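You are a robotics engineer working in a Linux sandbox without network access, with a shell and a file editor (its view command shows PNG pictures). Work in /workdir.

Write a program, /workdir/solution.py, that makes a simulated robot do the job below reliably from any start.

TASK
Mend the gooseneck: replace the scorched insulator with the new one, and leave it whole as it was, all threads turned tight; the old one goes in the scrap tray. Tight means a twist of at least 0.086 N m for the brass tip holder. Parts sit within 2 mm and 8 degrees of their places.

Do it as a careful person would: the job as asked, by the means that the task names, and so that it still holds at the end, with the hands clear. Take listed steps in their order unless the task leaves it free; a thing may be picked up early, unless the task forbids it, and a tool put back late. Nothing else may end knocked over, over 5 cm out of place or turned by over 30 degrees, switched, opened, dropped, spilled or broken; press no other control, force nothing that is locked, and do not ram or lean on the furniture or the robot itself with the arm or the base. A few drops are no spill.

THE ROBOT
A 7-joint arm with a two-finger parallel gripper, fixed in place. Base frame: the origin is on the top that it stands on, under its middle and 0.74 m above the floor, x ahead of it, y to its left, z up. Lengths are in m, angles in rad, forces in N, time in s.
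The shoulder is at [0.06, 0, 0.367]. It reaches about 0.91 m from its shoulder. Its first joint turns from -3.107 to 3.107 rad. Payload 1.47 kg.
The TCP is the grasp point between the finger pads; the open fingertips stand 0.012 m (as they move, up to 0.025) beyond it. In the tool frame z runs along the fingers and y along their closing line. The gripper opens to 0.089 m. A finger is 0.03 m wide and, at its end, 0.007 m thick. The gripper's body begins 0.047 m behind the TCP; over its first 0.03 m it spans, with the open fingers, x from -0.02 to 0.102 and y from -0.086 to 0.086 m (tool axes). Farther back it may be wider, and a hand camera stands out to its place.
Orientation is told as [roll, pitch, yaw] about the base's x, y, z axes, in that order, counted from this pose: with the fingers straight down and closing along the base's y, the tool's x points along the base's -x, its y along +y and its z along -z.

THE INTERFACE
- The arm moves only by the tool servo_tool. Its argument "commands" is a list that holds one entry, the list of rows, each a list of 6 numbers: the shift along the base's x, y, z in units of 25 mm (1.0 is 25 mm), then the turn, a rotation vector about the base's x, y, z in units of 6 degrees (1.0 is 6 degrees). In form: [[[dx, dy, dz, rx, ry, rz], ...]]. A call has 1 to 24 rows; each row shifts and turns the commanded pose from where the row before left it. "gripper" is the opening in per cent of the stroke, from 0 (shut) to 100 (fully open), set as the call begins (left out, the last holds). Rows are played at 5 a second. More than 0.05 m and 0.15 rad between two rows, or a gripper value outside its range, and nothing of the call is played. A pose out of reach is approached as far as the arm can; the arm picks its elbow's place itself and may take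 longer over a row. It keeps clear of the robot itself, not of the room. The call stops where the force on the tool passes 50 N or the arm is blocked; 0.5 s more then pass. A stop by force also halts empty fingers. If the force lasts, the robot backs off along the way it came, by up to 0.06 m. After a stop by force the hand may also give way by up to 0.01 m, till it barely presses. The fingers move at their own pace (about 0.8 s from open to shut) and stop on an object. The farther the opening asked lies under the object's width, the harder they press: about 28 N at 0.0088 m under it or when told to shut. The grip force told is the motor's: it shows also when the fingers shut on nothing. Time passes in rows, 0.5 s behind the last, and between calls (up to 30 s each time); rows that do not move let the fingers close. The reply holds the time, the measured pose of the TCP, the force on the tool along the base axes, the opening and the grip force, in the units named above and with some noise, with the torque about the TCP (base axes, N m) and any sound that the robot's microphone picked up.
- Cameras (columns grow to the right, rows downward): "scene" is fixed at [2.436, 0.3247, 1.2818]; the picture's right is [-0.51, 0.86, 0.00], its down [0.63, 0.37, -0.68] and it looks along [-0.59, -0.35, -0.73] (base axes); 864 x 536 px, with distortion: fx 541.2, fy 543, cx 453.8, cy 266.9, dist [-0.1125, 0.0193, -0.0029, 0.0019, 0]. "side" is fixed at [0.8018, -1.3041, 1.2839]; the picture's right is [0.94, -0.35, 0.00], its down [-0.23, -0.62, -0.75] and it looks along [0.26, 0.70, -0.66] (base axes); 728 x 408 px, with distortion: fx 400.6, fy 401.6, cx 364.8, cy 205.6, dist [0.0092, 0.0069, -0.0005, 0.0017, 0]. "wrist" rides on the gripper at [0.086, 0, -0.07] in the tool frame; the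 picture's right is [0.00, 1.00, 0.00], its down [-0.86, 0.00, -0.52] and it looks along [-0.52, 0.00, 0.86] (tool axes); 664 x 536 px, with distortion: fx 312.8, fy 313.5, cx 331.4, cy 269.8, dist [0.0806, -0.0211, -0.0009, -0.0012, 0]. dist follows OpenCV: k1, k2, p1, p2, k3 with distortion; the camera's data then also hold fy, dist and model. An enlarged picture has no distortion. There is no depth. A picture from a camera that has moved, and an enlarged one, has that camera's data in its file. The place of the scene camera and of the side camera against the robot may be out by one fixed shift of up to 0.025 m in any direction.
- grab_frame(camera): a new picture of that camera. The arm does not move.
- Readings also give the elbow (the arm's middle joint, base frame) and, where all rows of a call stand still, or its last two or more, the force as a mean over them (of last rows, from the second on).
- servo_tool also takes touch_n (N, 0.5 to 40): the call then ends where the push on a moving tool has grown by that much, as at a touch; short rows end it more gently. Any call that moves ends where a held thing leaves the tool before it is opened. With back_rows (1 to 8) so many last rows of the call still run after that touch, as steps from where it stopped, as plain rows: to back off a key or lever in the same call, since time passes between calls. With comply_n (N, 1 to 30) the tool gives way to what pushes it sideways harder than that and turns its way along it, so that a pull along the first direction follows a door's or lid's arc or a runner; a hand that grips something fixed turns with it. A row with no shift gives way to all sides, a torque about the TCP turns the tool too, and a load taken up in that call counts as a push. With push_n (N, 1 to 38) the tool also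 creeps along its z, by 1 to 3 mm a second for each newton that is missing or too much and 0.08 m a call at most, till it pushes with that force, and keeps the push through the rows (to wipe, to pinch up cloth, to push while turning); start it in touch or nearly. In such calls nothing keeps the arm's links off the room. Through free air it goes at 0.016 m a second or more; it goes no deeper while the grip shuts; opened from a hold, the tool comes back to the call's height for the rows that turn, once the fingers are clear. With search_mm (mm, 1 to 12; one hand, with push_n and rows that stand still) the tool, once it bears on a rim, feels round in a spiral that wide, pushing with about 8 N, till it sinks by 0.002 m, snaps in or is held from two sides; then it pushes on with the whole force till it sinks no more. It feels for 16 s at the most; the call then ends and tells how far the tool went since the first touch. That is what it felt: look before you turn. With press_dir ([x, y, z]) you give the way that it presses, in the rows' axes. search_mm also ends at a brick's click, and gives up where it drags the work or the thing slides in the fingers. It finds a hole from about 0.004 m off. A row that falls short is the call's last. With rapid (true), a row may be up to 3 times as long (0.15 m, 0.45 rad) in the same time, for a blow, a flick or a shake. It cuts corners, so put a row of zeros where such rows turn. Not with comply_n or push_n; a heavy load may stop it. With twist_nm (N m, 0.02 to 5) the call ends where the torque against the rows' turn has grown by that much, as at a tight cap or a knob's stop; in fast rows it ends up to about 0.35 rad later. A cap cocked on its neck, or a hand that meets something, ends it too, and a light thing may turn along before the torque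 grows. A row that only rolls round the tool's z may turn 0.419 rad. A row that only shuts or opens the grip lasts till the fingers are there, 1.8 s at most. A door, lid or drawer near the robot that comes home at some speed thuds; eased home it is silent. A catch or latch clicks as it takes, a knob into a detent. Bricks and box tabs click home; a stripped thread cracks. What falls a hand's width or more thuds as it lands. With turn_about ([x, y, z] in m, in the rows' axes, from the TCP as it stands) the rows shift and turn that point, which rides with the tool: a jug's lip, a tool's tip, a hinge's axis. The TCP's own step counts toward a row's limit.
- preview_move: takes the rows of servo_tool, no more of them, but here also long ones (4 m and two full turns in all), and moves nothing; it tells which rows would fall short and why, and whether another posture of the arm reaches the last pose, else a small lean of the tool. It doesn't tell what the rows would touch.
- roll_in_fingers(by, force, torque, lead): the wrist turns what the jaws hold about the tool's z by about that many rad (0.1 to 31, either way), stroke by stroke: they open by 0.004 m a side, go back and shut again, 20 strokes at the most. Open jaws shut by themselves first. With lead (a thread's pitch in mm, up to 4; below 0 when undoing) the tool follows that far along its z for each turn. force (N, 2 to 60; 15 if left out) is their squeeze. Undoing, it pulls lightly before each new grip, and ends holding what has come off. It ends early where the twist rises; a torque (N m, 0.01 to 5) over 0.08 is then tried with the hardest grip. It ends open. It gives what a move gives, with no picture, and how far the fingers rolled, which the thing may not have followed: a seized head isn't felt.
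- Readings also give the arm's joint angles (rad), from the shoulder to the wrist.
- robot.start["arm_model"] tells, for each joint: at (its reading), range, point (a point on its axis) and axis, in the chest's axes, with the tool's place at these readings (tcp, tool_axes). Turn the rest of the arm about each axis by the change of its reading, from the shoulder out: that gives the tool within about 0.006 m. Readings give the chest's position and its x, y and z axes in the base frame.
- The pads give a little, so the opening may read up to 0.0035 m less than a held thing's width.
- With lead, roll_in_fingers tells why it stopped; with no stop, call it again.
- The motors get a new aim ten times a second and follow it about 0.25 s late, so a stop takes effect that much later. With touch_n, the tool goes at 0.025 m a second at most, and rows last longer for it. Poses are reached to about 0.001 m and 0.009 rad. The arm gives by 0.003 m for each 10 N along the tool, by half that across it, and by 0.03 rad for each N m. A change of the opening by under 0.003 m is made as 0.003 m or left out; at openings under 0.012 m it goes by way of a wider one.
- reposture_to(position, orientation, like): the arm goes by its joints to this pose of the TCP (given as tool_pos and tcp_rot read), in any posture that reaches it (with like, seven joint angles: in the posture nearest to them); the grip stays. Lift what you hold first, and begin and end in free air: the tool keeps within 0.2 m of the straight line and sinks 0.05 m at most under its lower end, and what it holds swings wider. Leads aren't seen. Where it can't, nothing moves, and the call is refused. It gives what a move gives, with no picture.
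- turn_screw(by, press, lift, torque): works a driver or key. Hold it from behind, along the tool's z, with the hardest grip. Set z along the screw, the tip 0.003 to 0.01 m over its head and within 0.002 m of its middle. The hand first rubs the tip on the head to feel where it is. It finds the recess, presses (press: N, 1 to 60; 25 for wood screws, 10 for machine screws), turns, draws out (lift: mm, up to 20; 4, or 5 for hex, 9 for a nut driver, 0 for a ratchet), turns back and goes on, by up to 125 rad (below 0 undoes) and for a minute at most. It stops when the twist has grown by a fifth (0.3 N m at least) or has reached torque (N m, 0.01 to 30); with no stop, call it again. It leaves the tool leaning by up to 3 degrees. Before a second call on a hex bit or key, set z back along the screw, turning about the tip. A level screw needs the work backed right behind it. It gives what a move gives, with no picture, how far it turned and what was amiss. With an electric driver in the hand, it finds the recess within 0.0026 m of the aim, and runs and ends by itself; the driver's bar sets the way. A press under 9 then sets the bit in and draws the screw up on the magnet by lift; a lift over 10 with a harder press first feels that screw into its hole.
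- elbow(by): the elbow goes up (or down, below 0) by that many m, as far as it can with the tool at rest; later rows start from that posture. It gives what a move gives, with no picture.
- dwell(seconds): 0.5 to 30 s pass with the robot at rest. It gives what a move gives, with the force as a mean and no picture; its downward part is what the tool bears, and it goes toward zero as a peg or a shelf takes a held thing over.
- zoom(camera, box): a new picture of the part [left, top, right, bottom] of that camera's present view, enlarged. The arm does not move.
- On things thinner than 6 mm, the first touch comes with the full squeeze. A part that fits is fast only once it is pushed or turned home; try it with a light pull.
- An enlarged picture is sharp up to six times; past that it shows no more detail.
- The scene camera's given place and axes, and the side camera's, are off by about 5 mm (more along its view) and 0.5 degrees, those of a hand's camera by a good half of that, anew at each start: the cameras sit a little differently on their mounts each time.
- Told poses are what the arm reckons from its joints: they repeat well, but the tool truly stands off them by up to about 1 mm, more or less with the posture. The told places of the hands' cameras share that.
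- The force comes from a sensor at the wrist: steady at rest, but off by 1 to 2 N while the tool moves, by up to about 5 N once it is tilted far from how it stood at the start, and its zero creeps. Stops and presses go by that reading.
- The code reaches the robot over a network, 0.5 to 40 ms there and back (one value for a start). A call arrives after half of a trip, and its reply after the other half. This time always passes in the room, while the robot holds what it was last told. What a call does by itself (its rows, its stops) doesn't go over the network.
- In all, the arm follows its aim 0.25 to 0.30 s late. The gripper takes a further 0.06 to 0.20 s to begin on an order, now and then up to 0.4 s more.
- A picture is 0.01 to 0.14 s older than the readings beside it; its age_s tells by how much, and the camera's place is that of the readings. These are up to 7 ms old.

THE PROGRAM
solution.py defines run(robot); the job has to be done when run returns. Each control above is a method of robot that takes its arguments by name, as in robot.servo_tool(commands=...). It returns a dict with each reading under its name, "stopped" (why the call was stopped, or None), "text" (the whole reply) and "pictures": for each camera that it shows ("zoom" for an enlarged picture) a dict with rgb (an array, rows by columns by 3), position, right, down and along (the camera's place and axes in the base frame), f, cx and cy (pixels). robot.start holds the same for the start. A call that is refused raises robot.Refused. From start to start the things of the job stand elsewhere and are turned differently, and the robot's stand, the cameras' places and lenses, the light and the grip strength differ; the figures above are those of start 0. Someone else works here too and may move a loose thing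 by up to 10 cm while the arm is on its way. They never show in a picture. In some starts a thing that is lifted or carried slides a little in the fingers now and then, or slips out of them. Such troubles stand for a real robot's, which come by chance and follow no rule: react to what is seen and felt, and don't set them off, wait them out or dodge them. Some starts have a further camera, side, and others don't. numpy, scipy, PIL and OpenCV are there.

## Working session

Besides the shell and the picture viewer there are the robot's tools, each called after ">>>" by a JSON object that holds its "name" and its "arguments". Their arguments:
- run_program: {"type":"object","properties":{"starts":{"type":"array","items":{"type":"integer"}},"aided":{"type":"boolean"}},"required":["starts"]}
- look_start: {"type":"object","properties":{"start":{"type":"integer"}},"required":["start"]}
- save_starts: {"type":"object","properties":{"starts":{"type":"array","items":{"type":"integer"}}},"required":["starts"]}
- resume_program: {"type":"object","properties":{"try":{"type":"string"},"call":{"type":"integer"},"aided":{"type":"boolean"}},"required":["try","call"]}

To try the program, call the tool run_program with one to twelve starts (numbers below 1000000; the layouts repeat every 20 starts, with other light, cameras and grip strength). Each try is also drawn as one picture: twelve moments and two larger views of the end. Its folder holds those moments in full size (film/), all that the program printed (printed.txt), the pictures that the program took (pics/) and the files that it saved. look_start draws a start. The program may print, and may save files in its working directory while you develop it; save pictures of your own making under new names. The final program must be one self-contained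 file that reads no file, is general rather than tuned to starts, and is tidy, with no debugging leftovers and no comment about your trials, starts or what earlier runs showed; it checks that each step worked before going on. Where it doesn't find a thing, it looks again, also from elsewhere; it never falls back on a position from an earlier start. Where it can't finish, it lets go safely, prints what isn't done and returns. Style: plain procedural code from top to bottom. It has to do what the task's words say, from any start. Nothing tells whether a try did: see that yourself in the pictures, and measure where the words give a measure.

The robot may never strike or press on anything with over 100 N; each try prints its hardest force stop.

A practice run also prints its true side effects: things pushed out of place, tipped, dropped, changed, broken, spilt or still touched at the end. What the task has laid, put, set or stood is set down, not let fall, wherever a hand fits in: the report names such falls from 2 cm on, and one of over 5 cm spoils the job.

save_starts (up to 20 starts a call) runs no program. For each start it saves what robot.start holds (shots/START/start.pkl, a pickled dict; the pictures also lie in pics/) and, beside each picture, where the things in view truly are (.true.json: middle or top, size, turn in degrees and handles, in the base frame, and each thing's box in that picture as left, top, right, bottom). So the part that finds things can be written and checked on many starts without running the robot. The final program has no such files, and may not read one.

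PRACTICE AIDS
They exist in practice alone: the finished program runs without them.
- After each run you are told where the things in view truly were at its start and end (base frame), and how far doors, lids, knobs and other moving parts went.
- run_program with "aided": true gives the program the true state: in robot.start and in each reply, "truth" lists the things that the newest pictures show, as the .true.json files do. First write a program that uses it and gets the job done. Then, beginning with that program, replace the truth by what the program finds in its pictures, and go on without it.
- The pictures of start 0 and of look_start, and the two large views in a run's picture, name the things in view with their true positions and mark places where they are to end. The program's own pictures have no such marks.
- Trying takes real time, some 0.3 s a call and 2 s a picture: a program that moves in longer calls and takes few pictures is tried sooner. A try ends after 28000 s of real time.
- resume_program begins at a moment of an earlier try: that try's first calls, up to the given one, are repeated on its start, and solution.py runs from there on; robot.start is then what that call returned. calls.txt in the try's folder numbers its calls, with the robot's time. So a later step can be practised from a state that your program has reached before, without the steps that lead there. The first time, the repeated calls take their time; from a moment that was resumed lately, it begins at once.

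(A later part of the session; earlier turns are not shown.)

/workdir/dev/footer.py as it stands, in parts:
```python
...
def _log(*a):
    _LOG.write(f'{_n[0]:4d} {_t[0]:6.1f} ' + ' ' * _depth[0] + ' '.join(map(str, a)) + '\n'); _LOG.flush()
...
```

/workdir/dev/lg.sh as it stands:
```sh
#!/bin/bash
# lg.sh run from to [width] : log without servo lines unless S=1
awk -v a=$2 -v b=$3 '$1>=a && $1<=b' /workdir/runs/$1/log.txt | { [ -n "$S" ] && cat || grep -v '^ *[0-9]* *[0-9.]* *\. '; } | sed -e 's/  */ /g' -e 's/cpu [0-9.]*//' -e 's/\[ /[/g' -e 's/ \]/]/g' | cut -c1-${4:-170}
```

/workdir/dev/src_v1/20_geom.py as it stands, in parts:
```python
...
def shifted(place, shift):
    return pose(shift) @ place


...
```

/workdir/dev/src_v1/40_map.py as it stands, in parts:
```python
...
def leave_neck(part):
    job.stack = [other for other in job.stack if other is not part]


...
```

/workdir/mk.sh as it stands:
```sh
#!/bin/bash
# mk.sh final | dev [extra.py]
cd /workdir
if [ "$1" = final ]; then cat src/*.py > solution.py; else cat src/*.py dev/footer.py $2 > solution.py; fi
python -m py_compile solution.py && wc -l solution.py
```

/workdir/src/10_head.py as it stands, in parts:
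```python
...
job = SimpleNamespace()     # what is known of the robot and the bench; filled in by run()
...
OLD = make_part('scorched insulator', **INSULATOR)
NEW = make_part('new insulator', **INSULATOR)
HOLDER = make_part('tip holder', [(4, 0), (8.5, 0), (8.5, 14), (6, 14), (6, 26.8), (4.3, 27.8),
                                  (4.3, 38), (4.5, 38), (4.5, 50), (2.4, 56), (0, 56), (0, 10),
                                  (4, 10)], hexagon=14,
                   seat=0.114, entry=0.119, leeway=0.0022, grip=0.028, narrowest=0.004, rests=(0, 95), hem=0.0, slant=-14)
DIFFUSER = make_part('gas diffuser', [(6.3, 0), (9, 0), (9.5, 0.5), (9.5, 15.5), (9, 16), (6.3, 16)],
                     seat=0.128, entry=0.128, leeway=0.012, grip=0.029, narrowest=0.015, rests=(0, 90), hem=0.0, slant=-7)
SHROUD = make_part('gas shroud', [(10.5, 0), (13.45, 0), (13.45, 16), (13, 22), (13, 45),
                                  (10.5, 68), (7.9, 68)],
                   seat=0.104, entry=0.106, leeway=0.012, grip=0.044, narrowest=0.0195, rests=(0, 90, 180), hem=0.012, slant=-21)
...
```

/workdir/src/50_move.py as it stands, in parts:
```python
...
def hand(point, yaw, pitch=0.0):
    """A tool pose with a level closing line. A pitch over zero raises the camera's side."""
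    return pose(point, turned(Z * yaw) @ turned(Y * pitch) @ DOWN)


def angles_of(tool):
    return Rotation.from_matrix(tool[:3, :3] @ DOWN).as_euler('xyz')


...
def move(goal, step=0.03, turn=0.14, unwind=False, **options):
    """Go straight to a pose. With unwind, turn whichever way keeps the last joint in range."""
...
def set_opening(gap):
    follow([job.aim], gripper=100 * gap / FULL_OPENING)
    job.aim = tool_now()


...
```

```bash
cd /workdir && cat > dev/drop.py <<'E'

# ---- injected drops: scenario by hundreds of the start number
import re as _re
_m = _re.findall(r'start(\d+)', _os.getcwd()); _S = int(_m[-1]) if _m else -1
_log('CWD', _os.getcwd())
# scenario: (part, which lift of that part, height over the lift's start, tilt, sideways)
_SC = {1: (HOLDER, 1, 0.06, 0, 0), 2: (DIFFUSER, 1, 0.06, 0, 0.004), 3: (OLD, 1, 0.06, 0, 0.008), 4: (NEW, 1, 0.05, 0.9, 0),
       5: (SHROUD, 2, 0.04, 0.6, 0), 6: (DIFFUSER, 2, 0.03, 0.9, 0), 7: (HOLDER, 2, 0.04, 0.6, 0), 8: (SHROUD, 1, 0.075, 0, 0.02),
       9: (NEW, 1, 0.06, 1.2, 0)}.get(_S // 100)
_lifts = {}; _lift = lift
def lift(part):
    _lifts[part.name] = _lifts.get(part.name, 0) + 1
    if _SC and part is _SC[0] and _lifts[part.name] == _SC[1]:
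        job.held, job.hold_seen = part, True; leave_neck(part)
        move(shifted(job.aim, Z * _SC[2]), step=0.012)
        _, p, y = angles_of(job.aim)
        move(hand(job.aim[:3, 3] + X * _SC[4], y, p + _SC[3]))
        _log('INJECT DROP')
        job.robot.servo_tool(commands=[[[0] * 6]], gripper=45)
        set_opening(0)
    return _lift(part)
E
./mk.sh dev dev/drop.py
```

```text
1492 solution.py
```

>>> {"name": "run_program", "arguments": {"starts": [100,201,302,403,504,605,706,807], "aided": true}}

```text
start 100: the program ran to its end; ended at 593 s after 339 calls; force stops 0; side effects: none; picture: runs/028_start100/film.png
truly, at the start (base frame, m): new insulator middle [0.406, 0.118, 0.007], turned -152.0 degrees; copper gas shroud middle [0.53, 0.205, 0.138], turned -175.0 degrees; scorched insulator middle [0.53, 0.205, 0.107], turned -175.0 degrees; scrap tray top [0.672, 0.29, 0.004], turned 45.0 degrees; leaflet middle [0.195, 0.43, 0.133], turned 44.0 degrees; torch gooseneck middle [0.431, 0.196, 0.061], turned -175.0 degrees
truly, at the end (base frame, m): new insulator middle [0.53, 0.206, 0.107], turned -158.0 degrees; brass tip holder middle [0.53, 0.206, 0.142], turned -147.0 degrees; copper gas shroud middle [0.53, 0.206, 0.138], turned -172.0 degrees; scorched insulator middle [0.672, 0.29, 0.011], turned 142.0 degrees; scrap tray top [0.672, 0.29, 0.004], turned 45.0 degrees; scrap tray middle [0.672, 0.29, 0.015], turned 45.0 degrees; torch gooseneck middle [0.431, 0.197, 0.061], turned -175.0 degrees
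truly, parts that move: brown mailer right inner wall turns from 90 (shut) to 0 (open) degrees: 0 at the start, 0 to 0 on the way, 0 at the end
Trying again: the tip holder slipped out of the fingers.
The gooseneck is mended.

start 201: the program ran to its end; ended at 534 s after 299 calls; force stops 0; side effects: none; picture: runs/028_start201/film.png
truly, at the start (base frame, m): new insulator middle [0.273, 0.331, 0.007], turned -73.0 degrees; brass tip holder middle [0.23, 0.47, 0.142], turned -130.0 degrees; copper gas shroud middle [0.23, 0.47, 0.138], turned -130.0 degrees; scorched insulator middle [0.23, 0.47, 0.107], turned -130.0 degrees; scrap tray top [0.27, 0.63, 0.004], turned 90.0 degrees; torch gooseneck middle [0.166, 0.393, 0.061], turned -130.0 degrees
truly, at the end (base frame, m): new insulator middle [0.23, 0.47, 0.107], turned -71.0 degrees; brass tip holder middle [0.23, 0.47, 0.142], turned 80.0 degrees; copper gas shroud middle [0.23, 0.47, 0.138], turned -127.0 degrees; scorched insulator middle [0.27, 0.633, 0.011], turned 161.0 degrees; scrap tray top [0.27, 0.63, 0.004], turned 90.0 degrees; scrap tray middle [0.27, 0.63, 0.015], turned 90.0 degrees; torch gooseneck middle [0.166, 0.393, 0.061], turned -130.0 degrees
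truly, parts that move: brown mailer right inner wall turns from 90 (shut) to 0 (open) degrees: 0 at the start, 0 to 0 on the way, 0 at the end; brown mailer right wall top turns from 90 (shut) to 0 (open) degrees: 0 at the start, 0 to 0 on the way, 0 at the end
Trying again: the gas diffuser slipped out of the fingers.
The gooseneck is mended.

start 302: the program ran to its end; ended at 552 s after 316 calls; force stops 0; side effects: none; picture: runs/028_start302/film.png
truly, at the start (base frame, m): new insulator middle [0.447, 0.18, 0.007], turned -167.0 degrees; brass tip holder middle [0.53, 0.276, 0.142], turned -175.0 degrees; copper gas shroud middle [0.53, 0.276, 0.138], turned -175.0 degrees; scorched insulator middle [0.53, 0.276, 0.107], turned -175.0 degrees; scrap tray top [0.672, 0.361, 0.004], turned 45.0 degrees; torch gooseneck middle [0.431, 0.267, 0.061], turned -175.0 degrees
truly, at the end (base frame, m): new insulator middle [0.531, 0.276, 0.107], turned 168.0 degrees; brass tip holder middle [0.53, 0.275, 0.142], turned 39.0 degrees; copper gas shroud middle [0.53, 0.275, 0.138], turned -178.0 degrees; scorched insulator middle [0.674, 0.363, 0.011], turned 44.0 degrees; scrap tray top [0.672, 0.361, 0.004], turned 45.0 degrees; scrap tray middle [0.672, 0.361, 0.015], turned 45.0 degrees; torch gooseneck middle [0.431, 0.267, 0.061], turned -175.0 degrees
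truly, parts that move: brown mailer right inner wall turns from 90 (shut) to 0 (open) degrees: 0 at the start, 0 to 0 on the way, 0 at the end
Trying again: the scorched insulator slipped out of the fingers.
The gooseneck is mended.

start 403: the program ran to its end; ended at 650 s after 356 calls; force stops 0; side effects: none; picture: runs/028_start403/film.png
truly, at the start (base frame, m): new insulator middle [0.37, 0.434, 0.007], turned -58.0 degrees; brass tip holder middle [0.23, 0.52, 0.142], turned -130.0 degrees; copper gas shroud middle [0.23, 0.52, 0.138], turned -130.0 degrees; scorched insulator middle [0.23, 0.52, 0.107], turned -130.0 degrees; scrap tray top [0.27, 0.68, 0.004], turned 90.0 degrees; torch gooseneck middle [0.166, 0.443, 0.061], turned -130.0 degrees; leaflet middle [-0.105, 0.444, 0.133], turned 95.0 degrees
truly, at the end (base frame, m): new insulator middle [0.23, 0.52, 0.107], turned -79.0 degrees; brass tip holder middle [0.23, 0.52, 0.142], turned 81.0 degrees; copper gas shroud middle [0.23, 0.52, 0.138], turned -127.0 degrees; scorched insulator middle [0.267, 0.681, 0.011], turned -172.0 degrees; scrap tray top [0.27, 0.68, 0.004], turned 90.0 degrees; scrap tray middle [0.27, 0.68, 0.015], turned 90.0 degrees; torch gooseneck middle [0.166, 0.443, 0.061], turned -130.0 degrees
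truly, parts that move: brown mailer right inner wall turns from 90 (shut) to 0 (open) degrees: 0 at the start, 0 to 0 on the way, 0 at the end; brown mailer right wall top turns from 90 (shut) to 0 (open) degrees: 0 at the start, 0 to 0 on the way, 0 at the end
Trying again: the new insulator slipped out of the fingers.
Trying again: the new insulator has to be stood up and taken afresh.
Trying again: the new insulator has to be stood up and taken afresh.
The gooseneck is mended.

start 504: the program ran to its end; ended at 693 s after 375 calls; force stops 0; side effects: none; picture: runs/028_start504/film.png
truly, at the start (base frame, m): new insulator middle [0.201, 0.302, 0.007], turned -99.0 degrees; copper gas shroud middle [0.23, 0.47, 0.138], turned -130.0 degrees; scorched insulator middle [0.23, 0.47, 0.107], turned -130.0 degrees; scrap tray top [0.27, 0.63, 0.004], turned 90.0 degrees; leaflet middle [-0.14, 0.441, 0.133], turned 95.0 degrees
truly, at the end (base frame, m): new insulator middle [0.23, 0.469, 0.107], turned -119.0 degrees; brass tip holder middle [0.23, 0.47, 0.142], turned 18.0 degrees; copper gas shroud middle [0.23, 0.47, 0.138], turned 175.0 degrees; scorched insulator middle [0.272, 0.632, 0.011], turned 174.0 degrees; scrap tray top [0.27, 0.63, 0.004], turned 90.0 degrees; scrap tray middle [0.27, 0.63, 0.015], turned 90.0 degrees; torch gooseneck middle [0.166, 0.393, 0.061], turned -130.0 degrees
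truly, parts that move: brown mailer right inner wall turns from 90 (shut) to 0 (open) degrees: 0 at the start, 0 to 0 on the way, 0 at the end; brown mailer right wall top turns from 90 (shut) to 0 (open) degrees: 0 at the start, 0 to 0 on the way, 0 at the end; brown mailer right outer wall turns from 90 (shut) to 0 (open) degrees: 0 at the start, 0 to 0 on the way, 0 at the end; brown mailer right back ear turns from 90 (shut) to 0 (open) degrees: 0 at the start, 0 to 0 on the way, 0 at the end
Trying again: the gas shroud slipped out of the fingers.
Trying again: the gas shroud has to be stood up and taken afresh.
Trying again: the gas shroud has to be stood up and taken afresh.
Trying again: the gas shroud has to be stood up and taken afresh.
The gooseneck is mended.

start 605: the program ran to its end; ended at 858 s after 419 calls; force stops 0; side effects: none; picture: runs/028_start605/film.png
truly, at the start (base frame, m): new insulator middle [0.287, 0.509, 0.007], turned -73.0 degrees; copper gas shroud middle [0.18, 0.52, 0.138], turned -130.0 degrees; scorched insulator middle [0.18, 0.52, 0.107], turned -130.0 degrees; scrap tray top [0.22, 0.68, 0.004], turned 90.0 degrees; leaflet middle [-0.191, 0.522, 0.133], turned 90.0 degrees
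truly, at the end (base frame, m): new insulator middle [0.18, 0.519, 0.107], turned -93.0 degrees; gas diffuser middle [0.27, 0.398, 0.009], turned 155.0 degrees; brass tip holder middle [0.18, 0.519, 0.142], turned -154.0 degrees; copper gas shroud middle [0.092, 0.597, 0.034], turned -118.0 degrees; scorched insulator middle [0.218, 0.671, 0.011], turned 146.0 degrees; scrap tray top [0.22, 0.68, 0.004], turned 90.0 degrees; torch gooseneck middle [0.116, 0.443, 0.061], turned -130.0 degrees; scrap tray middle [0.22, 0.68, 0.015], turned 90.0 degrees
truly, parts that move: brown mailer right inner wall turns from 90 (shut) to 0 (open) degrees: 0 at the start, 0 to 0 on the way, 0 at the end; brown mailer right wall top turns from 90 (shut) to 0 (open) degrees: 0 at the start, 0 to 0 on the way, 0 at the end
Trying again: the gas diffuser slipped out of the fingers.
Trying again: the gas diffuser has to be stood up and taken afresh.
Trying again: the gas diffuser has to be stood up and taken afresh.
Trying again: the gas diffuser is no longer where it was.
Trying again: the gas diffuser has to be stood up and taken afresh.
Trying again: the gas diffuser has to be stood up and taken afresh.
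Trying again: the gas diffuser has to be stood up and taken afresh.
Trying again: a pose was out of reach.
Trying again: a pose was out of reach.
Trying again: a pose was out of reach.
Trying again: a pose was out of reach.
Trying again: a pose was out of reach.
Stopped, as the same step has failed too often. Not done: put the gas diffuser on, push the gas shroud home, check the scrap tray.
Trying again: a pose was out of reach.
Trying again: a pose was out of reach.
Trying again: a pose was out of reach.
Trying again: a pose was out of reach.

start 706: the program ran to its end; ended at 476 s after 249 calls; force stops 0; side effects: none; picture: runs/028_start706/film.png
truly, at the start (base frame, m): new insulator middle [0.352, 0.116, 0.007], turned -139.0 degrees; brass tip holder middle [0.53, 0.205, 0.142], turned -175.0 degrees; copper gas shroud middle [0.53, 0.205, 0.138], turned -175.0 degrees; scorched insulator middle [0.53, 0.205, 0.107], turned -175.0 degrees; scrap tray top [0.672, 0.29, 0.004], turned 45.0 degrees; torch gooseneck middle [0.431, 0.196, 0.061], turned -175.0 degrees; leaflet middle [0.244, 0.462, 0.133], turned 46.0 degrees
truly, at the end (base frame, m): new insulator middle [0.531, 0.205, 0.107], turned -146.0 degrees; gas diffuser middle [0.428, 0.324, 0.008], turned -160.0 degrees; brass tip holder middle [0.518, 0.147, 0.015], turned -75.0 degrees; copper gas shroud middle [0.534, 0.324, 0.034], turned -167.0 degrees; scorched insulator middle [0.674, 0.293, 0.011], turned 124.0 degrees; scrap tray top [0.672, 0.29, 0.004], turned 45.0 degrees; leaflet middle [0.244, 0.462, 0.133], turned 46.0 degrees; torch gooseneck middle [0.431, 0.196, 0.061], turned -175.0 degrees; scrap tray middle [0.672, 0.29, 0.015], turned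 45.0 degrees
truly, parts that move: brown mailer right inner wall turns from 90 (shut) to 0 (open) degrees: 0 at the start, 0 to 0 on the way, 0 at the end; brown mailer right wall top turns from 90 (shut) to 0 (open) degrees: 0 at the start, 0 to 0 on the way, 0 at the end; brown mailer right back ear turns from 90 (shut) to 0 (open) degrees: 0 at the start, 0 to 0 on the way, 0 at the end; brown mailer right outer wall turns from 90 (shut) to 0 (open) degrees: 0 at the start, 0 to 0 on the way, 0 at the end; brown mailer right lid wing turns from 90 (shut) to 0 (open) degrees: 0 at the start, 0 to 0 on the way, 0 at the end
Trying again: the tip holder slipped out of the fingers.
Stopped, as the tip holder is nowhere to be seen. Not done: screw the tip holder tight, put the gas diffuser on, push the gas shroud home, check the scrap tray.

start 807: the program ran to its end; ended at 901 s after 505 calls; force stops 0; side effects: none; picture: runs/028_start807/film.png
truly, at the start (base frame, m): new insulator middle [0.42, 0.052, 0.007], turned -160.0 degrees; brass tip holder middle [0.53, 0.205, 0.142], turned -175.0 degrees; copper gas shroud middle [0.53, 0.205, 0.138], turned -175.0 degrees; scorched insulator middle [0.53, 0.205, 0.107], turned -175.0 degrees; scrap tray top [0.672, 0.29, 0.004], turned 45.0 degrees
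truly, at the end (base frame, m): new insulator middle [0.53, 0.205, 0.107], turned -174.0 degrees; gas diffuser middle [0.53, 0.206, 0.136], turned 166.0 degrees; brass tip holder middle [0.53, 0.205, 0.142], turned 32.0 degrees; copper gas shroud middle [0.598, 0.212, 0.02], turned -34.0 degrees; scorched insulator middle [0.671, 0.29, 0.011], turned 121.0 degrees; scrap tray top [0.672, 0.29, 0.004], turned 45.0 degrees; scrap tray middle [0.672, 0.29, 0.015], turned 45.0 degrees; torch gooseneck middle [0.43, 0.196, 0.061], turned -175.0 degrees
truly, parts that move: brown mailer right inner wall turns from 90 (shut) to 0 (open) degrees: 0 at the start, 0 to 0 on the way, 0 at the end; brown mailer right outer wall turns from 90 (shut) to 0 (open) degrees: 0 at the start, 0 to 0 on the way, 0 at the end; brown mailer right front ear turns from 90 (shut) to 0 (open) degrees: -0 at the start, -0 to -0 on the way, -0 at the end; brown mailer right back ear turns from 90 (shut) to 0 (open) degrees: 0 at the start, 0 to 0 on the way, 0 at the end; brown mailer back wall turns from 90 (shut) to 0 (open) degrees: -0 at the start, -0 to -0 on the way, -0 at the end; brown mailer front wall turns from 90 (shut) to 0 (open) degrees: 0 at the start, 0 to 0 on the way, 0 at the end; brown mailer lid turns from 90 (shut) to 0 (open) degrees: -0 at the start, -0 to -0 on the way, -0 at the end
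Trying again: the gas shroud slipped out of the fingers.
Trying again: the gas shroud is no longer where it was.
Trying again: the gas shroud is no longer where it was.
Trying again: the gas shroud is no longer where it was.
Trying again: the gas shroud is no longer where it was.
Trying again: the gas shroud is no longer where it was.
Trying again: the gas shroud is no longer where it was.
Trying again: the gas shroud is no longer where it was.
Trying again: the gas shroud is no longer where it was.
Trying again: the gas shroud is no longer where it was.
Trying again: the gas shroud is no longer where it was.
Trying again: the gas shroud is no longer where it was.
Trying again: the gas shroud is no longer where it was.
Stopped, as the same step has failed too often. Not done: push the gas shroud home, check the scrap tray.
```

```bash
cd /workdir && grep -n "INJECT" runs/028_start{605,706,807}/log.txt; n=$(grep INJECT runs/028_start706/log.txt | awk '{print $1}'); dev/lg.sh 028_start706 $n 400 150 | grep -v "match new\|MOVED" | awk '/= identify|search|PRINT|END/ || /match.* 0\.[4-9]/' | head -60; grep MOVED runs/028_start706/log.txt | tail -4
```

```text
runs/028_start605/log.txt:392: 236  440.4   INJECT DROP
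runs/028_start706/log.txt:306: 176  307.7   INJECT DROP
runs/028_start807/log.txt:53:  35   43.2   INJECT DROP
 178 310.0 PRINT Trying again: the tip holder slipped out of the fingers.
 184 320.1 search tip holder
 188 323.3 match tip holder 0.52 <[0.5281 0.1189 0.0097] z[-0.3 0.95 -0.09] x-154>
 188 323.3 match tip holder 0.53 <[0.5282 0.1191 0.0107] z[-0.3 0.95 -0.12] x-150>
 188 323.3 = identify (0.527, <[0.5282 0.1191 0.0107] z[-0.3 0.95 -0.12] x-150>) 
 189 323.3 match tip holder 0.18 <[0.0815 -0.0942 0.0097] z[-0.22 0.97 -0.09] x-159>
 189 323.3 match tip holder 0.18 <[0.0813 -0.0943 0.0095] z[-0.21 0.97 -0.08] x-160>
 189 323.3 = identify (0.179, <[0.0813 -0.0943 0.0095] z[-0.21 0.97 -0.08] x-160>) 
 190 323.3 = identify (0.195, <[0.5304 0.3364 0.] z[0. 0. 1.] x-63>) 
 191 323.3 = identify (0.277, <[0.4296 0.3249 0.] z[0. 0. 1.] x-109>) 
 194 337.9 match tip holder 0.48 <[0.5271 0.1182 0.0097] z[-0.2 0.98 -0.09] x-160>
 194 337.9 match tip holder 0.55 <[0.5274 0.118 0.0078] z[-0.21 0.98 -0.03] x-165>
 194 337.9 = identify (0.547, <[0.5274 0.118 0.0078] z[-0.21 0.98 -0.03] x-165>) 
 195 337.9 match tip holder 0.18 <[0.6856 0.3723 0.0097] z[-0.53 0.84 -0.09] x-139>
 195 337.9 match tip holder 0.20 <[0.6857 0.3726 0.0093] z[-0.55 0.83 -0.06] x-140>
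 195 337.9 = identify (0.195, <[0.6857 0.3726 0.0093] z[-0.55 0.83 -0.06] x-140>) 
 196 337.9 match tip holder 0.14 <[0.8167 0.2737 0.0097] z[-0.74 0.67 -0.09] x-124>
 196 337.9 match tip holder 0.15 <[0.8169 0.2738 0.0094] z[-0.74 0.67 -0.08] x-124>
 196 337.9 = identify (0.146, <[0.8169 0.2738 0.0094] z[-0.74 0.67 -0.08] x-124>) 
 197 337.9 match tip holder 0.18 <[0.3451 0.4333 0.0097] z[-0.65 -0.75 -0.09] x-32>
 197 337.9 match tip holder 0.19 <[0.3444 0.4333 0.0101] z[-0.65 -0.76 -0.1] x-30>
 197 337.9 = identify (0.193, <[0.3444 0.4333 0.0101] z[-0.65 -0.76 -0.1] x-30>) 
 198 337.9 match tip holder 0.27 <[0.2409 0.3255 0.0097] z[0.73 0.67 -0.09] x141>
 198 337.9 match tip holder 0.26 <[0.2408 0.3254 0.0096] z[0.74 0.67 -0.08] x140>
 198 337.9 = identify (0.263, <[0.2408 0.3254 0.0096] z[0.74 0.67 -0.08] x140>) 
 199 337.9 match tip holder 0.10 <[0.4447 0.5083 0.] z[0. 0. 1.] x-77>
 199 337.9 match tip holder 0.19 <[0.435 0.5296 0.0097] z[0.74 0.66 -0.09] x140>
 199 337.9 match tip holder 0.19 <[0.4347 0.5299 0.0095] z[0.75 0.65 -0.08] x138>
 199 337.9 = identify (0.193, <[0.4347 0.5299 0.0095] z[0.75 0.65 -0.08] x138>) 
 203 362.2 match tip holder 0.45 <[0.5258 0.1172 0.0097] z[-0.17 0.98 -0.09] x-162>
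 203 362.2 match tip holder 0.47 <[0.5261 0.1175 0.0084] z[-0.18 0.98 -0.04] x-166>
 203 362.2 = identify (0.473, <[0.5261 0.1175 0.0084] z[-0.18 0.98 -0.04] x-166>) 
 204 362.2 = identify (0.148, <[0.5797 0.2968 0.0126] z[0.71 -0.71 -0.05] x50>) 
 205 362.2 match tip holder 0.13 <[0.6243 0.0437 0.0097] z[0.67 0.74 -0.09] x147>
 205 362.2 match tip holder 0.13 <[0.6244 0.0438 0.0097] z[0.67 0.74 -0.09] x147>
 205 362.2 = identify (0.135, <[0.6244 0.0438 0.0097] z[0.67 0.74 -0.09] x147>) 
 206 362.2 match tip holder 0.19 <[0.5493 0.317 0.0097] z[-0.47 0.88 -0.09] x-144>
 206 362.2 match tip holder 0.22 <[0.5492 0.317 0.0082] z[-0.46 0.88 -0.03] x-150>
 206 362.2 = identify (0.216, <[0.5492 0.317 0.0082] z[-0.46 0.88 -0.03] x-150>) 
 207 362.2 = identify (0.303, <[0.4279 0.3234 -0.] z[0. 0. 1.] x-100>) 
 208 362.2 = identify (0.234, <[0.6655 0.3072 0.0124] z[0.2 -0.98 -0.05] x16>) 
 212 384.7 match tip holder 0.36 <[0.5277 0.1187 0.0097] z[-0.23 0.97 -0.09] x-158>
 212 384.7 match tip holder 0.35 <[0.5278 0.1188 0.0091] z[-0.24 0.97 -0.07] x-160>
 212 384.7 = identify (0.354, <[0.5278 0.1188 0.0091] z[-0.24 0.97 -0.07] x-160>) 
 213 384.7 = identify (0.088, <[0.5964 0.0129 0.0098] z[-0.76 -0.65 -0.09] x-40>) 
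 214 384.7 = identify (0.219, <[0.0246 0.2012 0.0089] z[0.98 0.17 -0.06] x106>) 
 215 384.7 = identify (0.175, <[0.0565 0.0727 0.0102] z[0.46 -0.88 -0.1] x38>) 
 216 384.7 = identify (0.204, <[0.0345 0.3185 0.0095] z[-0.95 0.29 -0.08] x-98>) 
 217 384.7 match tip holder 0.23 <[0.0612 -0.1017 0.0097] z[-0.21 0.97 -0.09] x-159>
 217 384.7 match tip holder 0.23 <[0.0612 -0.1017 0.0098] z[-0.21 0.97 -0.09] x-159>
 217 384.7 = identify (0.227, <[0.0612 -0.1017 0.0098] z[-0.21 0.97 -0.09] x-159>) 
 220 403.4 match tip holder 0.38 <[0.5273 0.1213 0.0097] z[-0.26 0.96 -0.09] x-156>
 220 403.4 match tip holder 0.39 <[0.5273 0.1214 0.0092] z[-0.26 0.96 -0.07] x-158>
 220 403.4 = identify (0.388, <[0.5273 0.1214 0.0092] z[-0.26 0.96 -0.07] x-158>) 
 221 403.4 = identify (0.195, <[0.3013 0.3831 0.0095] z[-0.7 -0.71 -0.08] x-35>) 
 222 403.4 = identify (0.210, <[0.5447 0.3504 0.0083] z[-0.99 -0.13 -0.02] x-81>) 
 223 403.4 = identify (0.173, <[0.4339 0.3153 0.] z[0. 0. 1.] x-72>) 
 226 417.8 match tip holder 0.44 <[0.5293 0.1195 0.0097] z[-0.45 0.89 -0.09] x-144>
 226 417.8 match tip holder 0.47 <[0.5287 0.1194 0.0088] z[-0.43 0.9 -0.04] x-151>
 226 417.8 = identify (0.470, <[0.5287 0.1194 0.0088] z[-0.43 0.9 -0.04] x-151>) 
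 108  174.0    MOVED brass tip holder [0.531, 0.205, 0.147] -> [0.533, 0.206, 0.152] tilt 0
 164  284.0   MOVED new insulator [0.531, 0.206, 0.12] -> [0.531, 0.205, 0.107] tilt 0
```

View /workdir/runs/028_start706/film.png

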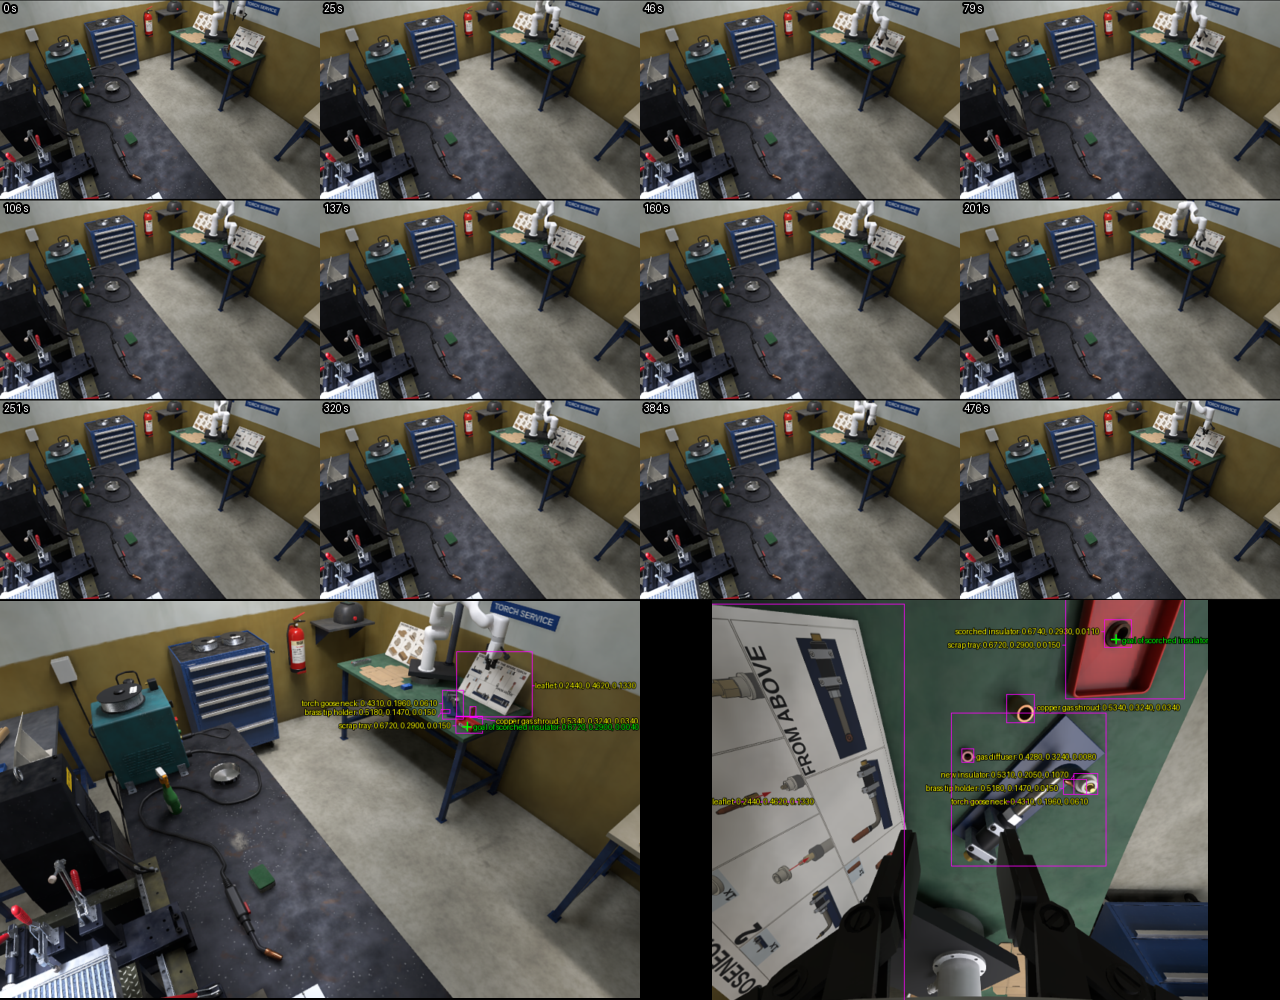

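```bash
cd /workdir && dev/lg.sh 028_start807 35 70 170 | awk '/= identify|search|PRINT|END|see_rest|MOVED|take|place_on/' | head -40; n=$(grep -m1 "no longer" runs/028_start807/log.txt | awk '{print $1}'); echo $n; dev/lg.sh 028_start807 $((n-8)) $((n+20)) 170 | awk '/= identify|search|PRINT|END|see_rest|MOVED|take|place_on/'
```

```text
 37 45.7 PRINT Trying again: the gas shroud slipped out of the fingers.
 39 49.1 take_off gas shroud
 42 49.9 search gas shroud
 46 52.9 = identify (0.642, <[0.5638 0.2016 0.0133] z[0.96 0.27 0.01] x104>) 
 47 52.9 = identify (0.294, <[0.1114 0.0101 0.0135] z[-0.38 0.92 -0.] x-157>) 
 48 52.9 = identify (0.070, <[0.1073 0.005 0.0135] z[0.59 -0.81 -0.] x36>) 
 49 52.9 = identify (0.222, <[0.4393 0.08 0.] z[0. 0. 1.] x-141>) 
 49 52.9 = search None at <[0.5638 0.2016 0.0133] z[0.96 0.27 0.01] x104> ERR [-1.5 -2.3 -6.3] tilt 107 yaw -34.0 
 49 52.9 take_off gas diffuser
 51 62.6 take gas diffuser
 58 72.1 place_on_bench
 58 72.1 = place_on_bench (<[0.5117 0.3008 0.0294] z[-0. -0.01 -1.] x80>, 0.037, [0.512 0.302 0.]) 
 65 93.9 see_resting gas diffuser
 66 93.9 = see_resting True at <[0.5121 0.3028 0.] z[0. 0. 1.] x-100> ERR [0.1 -0.2 -0.] tilt 0 yaw -140.0 
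 66 93.9 take_off tip holder
311
 305 542.8 = identify (0.600, <[0.5646 0.1999 0.0142] z[0.95 0.3 -0.02] x109>) 
 306 542.8 = identify (0.161, <[0.4541 0.515 0.0139] z[0.66 -0.76 -0.01] x42>) 
 307 542.8 = identify (0.409, <[0.6429 0.3211 0.0199] z[0.71 -0.7 -0.07] x52>) 
 307 542.8 = search None at <[0.5646 0.1999 0.0142] z[0.95 0.3 -0.02] x109> ERR [-1. -1.9 -6.3] tilt 107 yaw -34.0 
 307 542.8 take gas shroud
 310 560.5 see_resting gas shroud
 311 560.5 = see_resting False at <[0.5646 0.1999 0.0142] z[0.95 0.3 -0.02] x109> ERR [-1. -1.9 -6.3] tilt 107 yaw -34.0 
 311 560.5 PRINT Trying again: the gas shroud is no longer where it was.
 315 568.2 see_resting gas shroud
 316 568.2 = see_resting False at <[0.5646 0.1999 0.0142] z[0.95 0.3 -0.02] x109> ERR [-1. -1.9 -6.3] tilt 107 yaw -34.0 
 319 570.4 search gas shroud
 323 573.5 = identify (0.623, <[0.5639 0.2032 0.014] z[0.97 0.24 -0.] x104>) 
 324 573.5 = identify (0.287, <[0.0821 0.0773 0.0138] z[0.42 -0.91 -0.01] x26>) 
 324 573.5 = search None at <[0.5639 0.2032 0.014] z[0.97 0.24 -0.] x104> ERR [-1.1 -0.8 -6.] tilt 107 yaw -34.0 
 324 573.5 take gas shroud
 327 589.5 see_resting gas shroud
 328 589.5 = see_resting False at <[0.5639 0.2032 0.014] z[0.97 0.24 -0.] x104> ERR [-1.1 -0.8 -6.] tilt 107 yaw -34.0 
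 328 589.5 PRINT Trying again: the gas shroud is no longer where it was.
```

```bash
cd /workdir && dev/lg.sh 028_start605 236 400 210 | awk '/= identify|= search|PRINT|END|= see_rest|MOVED|= place_on|= see_held/' | head -70
```

```text
 238 442.9 PRINT Trying again: the gas diffuser slipped out of the fingers.
 249 455.4 = identify (0.881, <[0.0744 0.5511 0.0097] z[0.01 -1. 0.01] x-0>) 
 249 455.4 = search None at <[0.0744 0.5511 0.0097] z[0.01 -1. 0.01] x-0> ERR [-0.5 1.1 0.8] tilt 90 yaw -1.0 
 253 467.2 = see_resting True at <[0.075 0.5502 0.0089] z[-0.02 -1. -0.] x-1> ERR [-0.2 0.2 -0.1] tilt 90 yaw -1.0 
 257 473.9 = see_held True hold <[0.0153 -0. 0.0173] z[-1. -0.03 0.] x92> at <[0.0745 0.5512 0.1948] z[-0.02 -1. -0.] x-1> ERR [-0.7 0.2 -0.2] tilt 90 yaw 1.0 
 257 473.9 PRINT Trying again: the gas diffuser has to be stood up and taken afresh.
 258 473.9 = see_held True hold <[0.0153 -0.0001 0.0171] z[-1. -0.03 0.01] x90> at <[0.0745 0.5512 0.195] z[-0.02 -1. -0.01] x0> ERR [-0.7 0.2 -0.1] tilt 90 yaw 1.0 
 258 473.9 = place_on_bench (<[0.2325 0.4306 0.0268] z[-0.01 0.01 -1.] x-24>, 0.037, [0.239 0.428 0.]) 
 260 482.4 = see_held True hold <[0.0153 -0.0001 0.016] z[-1. -0.03 0.01] x91> at <[0.2463 0.4251 0.1958] z[-0.9 0.44 0.] x-116> ERR [0.1 0.6 -0.2] tilt 90 yaw -114.0 
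 267 503.1 = see_resting True at <[0.2465 0.4271 0.0099] z[-0.92 0.39 -0.05] x-109> ERR [0.2 0.2 0.5] tilt 90 yaw -114.0 
 271 515.4 = see_resting True at <[0.246 0.4268 0.0086] z[-0.91 0.41 0.] x-114> ERR [-0.3 0.1 -0.4] tilt 90 yaw -114.0 
 275 522.1 = see_held True hold <[-0.0134 -0.0003 0.0177] z[0.94 0.01 0.34] x-120> at <[0.2465 0.4265 0.1914] z[-0.91 0.41 0.] x-114> ERR [0.2 -0.2 -0.6] tilt 90 yaw -112.0 
 275 522.1 PRINT Trying again: the gas diffuser has to be stood up and taken afresh.
 276 522.1 = see_held True hold <[-0.0133 -0.0003 0.0176] z[0.94 0.01 0.34] x-120> at <[0.2464 0.4265 0.1915] z[-0.91 0.41 0.] x-114> ERR [0.1 -0.3 -0.5] tilt 90 yaw -112.0 
 276 522.1 = place_on_bench (<[0.2386 0.4055 0.0306] z[0.14 0.31 -0.94] x66>, 0.037, [0.239 0.407 0.]) 
 278 525.6 = see_held True hold <[-0.0132 -0.0003 0.0165] z[0.95 0.01 0.32] x-118> at <[0.2347 0.3996 0.1917] z[0.41 0.91 0.03] x153> ERR [-0.1 -0.1 -1.1] tilt 88 yaw 157.0 
 281 537.0 MOVED gas diffuser [0.239, 0.407, 0.01] -> [0.236, 0.409, 0.009] tilt 90
 285 544.0 = see_resting True at <[0.2315 0.4009 0.0094] z[0.41 0.91 -0.] x156> ERR [-1.2 -0.8 0.4] tilt 90 yaw 156.0 
 288 553.7 MOVED gas diffuser [0.236, 0.409, 0.009] -> [0.291, 0.392, 0.009] tilt 90
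 289 553.7 = see_resting False at <[0.2315 0.4009 0.0094] z[0.41 0.91 -0.] x156> ERR [-56.2 16.2 0.4] tilt 90 yaw 127.0 
 289 553.7 PRINT Trying again: the gas diffuser is no longer where it was.
 294 561.8 = see_resting False at <[0.2315 0.4009 0.0094] z[0.41 0.91 -0.] x156> ERR [-56.2 16.2 0.4] tilt 90 yaw 127.0 
 301 567.1 = identify (0.811, <[0.2954 0.3977 0.0096] z[-0.79 -0.61 -0.] x-52>) 
 301 567.1 = search None at <[0.2954 0.3977 0.0096] z[-0.79 -0.61 -0.] x-52> ERR [-1.9 0.8 0.6] tilt 90 yaw 127.0 
 305 578.9 = see_resting True at <[0.2969 0.3974 0.0089] z[-0.8 -0.6 -0.] x-53> ERR [-0.5 0.6 -0.1] tilt 90 yaw 127.0 
 309 585.5 = see_held True hold <[0.0168 -0.0001 0.0177] z[-1. -0.01 0.01] x89> at <[0.2968 0.3983 0.1939] z[-0.8 -0.6 -0.01] x-52> ERR [-0.6 0.5 -0.1] tilt 90 yaw 127.0 
 309 585.5 PRINT Trying again: the gas diffuser has to be stood up and taken afresh.
 310 585.5 = see_held True hold <[0.0168 -0.0001 0.0177] z[-1. -0.01 0.01] x89> at <[0.2968 0.3983 0.1939] z[-0.8 -0.6 -0.01] x-52> ERR [-0.6 0.5 -0.1] tilt 90 yaw 127.0 
 310 585.5 = place_on_bench (<[0.2312 0.4313 0.0274] z[-0.01 0.01 -1.] x-24>, 0.037, [0.239 0.428 0.]) 
 312 589.3 = see_held True hold <[0.0169 -0.0001 0.0175] z[-1. -0.01 0.01] x89> at <[0.2461 0.4252 0.1937] z[-0.91 0.42 -0.] x-114> ERR [-0.2 0.6 -0.3] tilt 90 yaw 66.0 
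 319 609.5 = see_resting True at <[0.2458 0.4261 0.0103] z[-0.91 0.41 -0.03] x-111> ERR [-0.5 0.4 1.1] tilt 90 yaw 66.0 
 323 621.7 = see_resting True at <[0.2458 0.4251 0.0083] z[-0.91 0.41 -0.01] x-114> ERR [-0.4 -0.6 -0.7] tilt 90 yaw 66.0 
 327 628.6 = see_held True hold <[-0.0142 -0.0002 0.0183] z[0.94 0. 0.33] x-118> at <[0.2463 0.4247 0.1913] z[-0.91 0.41 0.01] x-115> ERR [0.1 -0. -0.6] tilt 90 yaw 68.0 
 327 628.6 PRINT Trying again: the gas diffuser has to be stood up and taken afresh.
 328 628.6 = see_held True hold <[-0.0142 -0.0002 0.0184] z[0.94 0. 0.33] x-118> at <[0.2464 0.4247 0.1913] z[-0.91 0.41 0.01] x-115> ERR [0.1 -0. -0.6] tilt 90 yaw 68.0 
 328 628.6 = place_on_bench (<[0.0292 0.5324 0.0315] z[-0.02 0.33 -0.94] x93>, 0.037, [0.029 0.533 0.]) 
 330 638.9 = see_held True hold <[-0.0141 -0.0002 0.0182] z[0.94 -0. 0.33] x-118> at <[0.0299 0.5254 0.1921] z[-0.06 1. 0.] x-177> ERR [-0.6 0.4 -0.9] tilt 90 yaw 4.0 
 337 657.5 = see_resting True at <[0.0313 0.5263 0.0091] z[-0.05 1. -0.] x-177> ERR [-1.1 0.3 0.1] tilt 90 yaw -177.0 
 341 667.4 = see_resting True at <[0.0316 0.5263 0.0087] z[-0.05 1. -0.] x-177> ERR [-0.8 0.3 -0.3] tilt 90 yaw -177.0 
 345 674.1 = see_held True hold <[-0.0144 -0.0003 0.0209] z[0.99 0. -0.11] x-80> at <[0.031 0.5263 0.1923] z[-0.05 1. -0.01] x-176> ERR [-0.4 0.3 0.2] tilt 90 yaw -175.0 
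 345 674.1 PRINT Trying again: the gas diffuser has to be stood up and taken afresh.
 346 674.1 = see_held True hold <[-0.0145 -0.0003 0.021] z[0.99 0. -0.11] x-79> at <[0.031 0.5262 0.1922] z[-0.05 1. -0.01] x-177> ERR [-0.4 0.1 -0.9] tilt 90 yaw -175.0 
 346 674.1 = place_on_bench (<[0.2736 0.4131 0.0229] z[0.43 0.83 -0.34] x63>, 0.037, [0.281 0.428 0.]) 
 349 687.8 = see_held True hold <[-0.0148 -0.0002 0.0215] z[0.99 0. -0.12] x-79> at <[0.2808 0.4257 0.1931] z[0.1 0.2 0.97] x95> ERR [0.6 0.3 -0.1] tilt 167 yaw 83.0 
 350 696.7 PRINT Trying again: a pose was out of reach.
 352 700.2 = see_held True hold <[-0.0149 -0.0002 0.0215] z[0.99 0. -0.12] x-79> at <[0.2808 0.4253 0.1905] z[0.11 0.2 0.97] x95> ERR [-0.4 0.9 -0.7] tilt 167 yaw 83.0 
 352 700.2 = place_on_bench (<[0.2734 0.4129 0.0234] z[0.43 0.83 -0.34] x63>, 0.037, [0.281 0.428 0.]) 
 356 704.9 = see_held True hold <[-0.0151 -0.0002 0.0204] z[0.99 0. -0.11] x-79> at <[0.28 0.4256 0.1955] z[0.11 0.21 0.97] x95> ERR [-0.1 0.3 0.3] tilt 166 yaw 93.0 
 357 712.6 PRINT Trying again: a pose was out of reach.
 359 716.2 = see_held True hold <[-0.0151 -0.0002 0.0204] z[0.99 0. -0.11] x-79> at <[0.2805 0.4258 0.1913] z[0.11 0.21 0.97] x95> ERR [0.4 0.6 0.1] tilt 166 yaw 93.0 
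 359 716.2 = place_on_bench (<[0.2739 0.4138 0.0233] z[0.43 0.83 -0.34] x63>, 0.037, [0.281 0.428 0.]) 
 363 720.7 = see_held True hold <[-0.0153 -0.0002 0.0205] z[0.99 0. -0.11] x-79> at <[0.2808 0.4266 0.1944] z[0.11 0.21 0.97] x95> ERR [-0.3 0.3 0.2] tilt 166 yaw 93.0 
 364 728.2 PRINT Trying again: a pose was out of reach.
 366 731.5 = see_held True hold <[-0.0153 -0.0002 0.0205] z[0.99 0. -0.11] x-79> at <[0.28 0.4263 0.1906] z[0.11 0.21 0.97] x95> ERR [-0.1 1. 0.4] tilt 166 yaw 93.0 
 366 731.5 = place_on_bench (<[0.2739 0.4138 0.0235] z[0.43 0.83 -0.34] x63>, 0.037, [0.281 0.428 0.]) 
 370 736.5 = see_held True hold <[-0.0155 -0.0001 0.0205] z[0.99 0. -0.11] x-80> at <[0.2803 0.4261 0.1933] z[0.1 0.21 0.97] x95> ERR [0.2 0.8 0.1] tilt 166 yaw 95.0 
 371 744.0 PRINT Trying again: a pose was out of reach.
 373 747.4 = see_held True hold <[-0.0155 -0.0001 0.0205] z[0.99 0. -0.11] x-80> at <[0.2801 0.4262 0.1902] z[0.11 0.21 0.97] x95> ERR [-0. 0.9 -0.] tilt 166 yaw 95.0 
 373 747.4 = place_on_bench (<[0.2739 0.4139 0.0238] z[0.43 0.83 -0.34] x63>, 0.037, [0.281 0.428 0.]) 
 377 753.9 = see_held True hold <[-0.0157 -0.0001 0.0205] z[0.99 0. -0.1] x-80> at <[0.2802 0.4262 0.1936] z[0.11 0.22 0.97] x95> ERR [0.1 0.9 -0.7] tilt 166 yaw 95.0 
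 378 761.5 PRINT Trying again: a pose was out of reach.
 378 761.5 PRINT Stopped, as the same step has failed too often. Not done: put the gas diffuser on, push the gas shroud home, check the scrap tray.
 380 764.8 = see_held True hold <[-0.0157 -0.0001 0.0205] z[0.99 0. -0.1] x-80> at <[0.2803 0.426 0.1894] z[0.12 0.22 0.97] x95> ERR [0.2 0.7 0.2] tilt 166 yaw 96.0 
 380 764.8 = place_on_bench (<[0.2739 0.4139 0.024] z[0.43 0.83 -0.34] x63>, 0.037, [0.281 0.428 0.]) 
 384 771.2 = see_held True hold <[-0.0159 -0.0002 0.0205] z[0.99 0. -0.1] x-81> at <[0.28 0.4267 0.1927] z[0.11 0.22 0.97] x95> ERR [-0.1 0.4 -0.5] tilt 166 yaw 97.0 
 385 778.8 PRINT Trying again: a pose was out of reach.
 387 782.2 = see_held True hold <[-0.0159 -0.0001 0.0205] z[0.99 0. -0.1] x-81> at <[0.2804 0.426 0.1892] z[0.12 0.22 0.97] x95> ERR [0.3 0.8 -0.1] tilt 165 yaw 97.0 
 387 782.2 = place_on_bench (<[0.2739 0.4139 0.0242] z[0.43 0.83 -0.34] x63>, 0.037, [0.281 0.428 0.]) 
 391 788.4 = see_held True hold <[-0.0159 -0.0001 0.0207] z[1. 0. -0.04] x-86> at <[0.2809 0.4263 0.1931] z[0.14 0.27 0.95] x96> ERR [-0. 0.5 -0.3] tilt 162 yaw 96.0 
 392 795.9 PRINT Trying again: a pose was out of reach.
```

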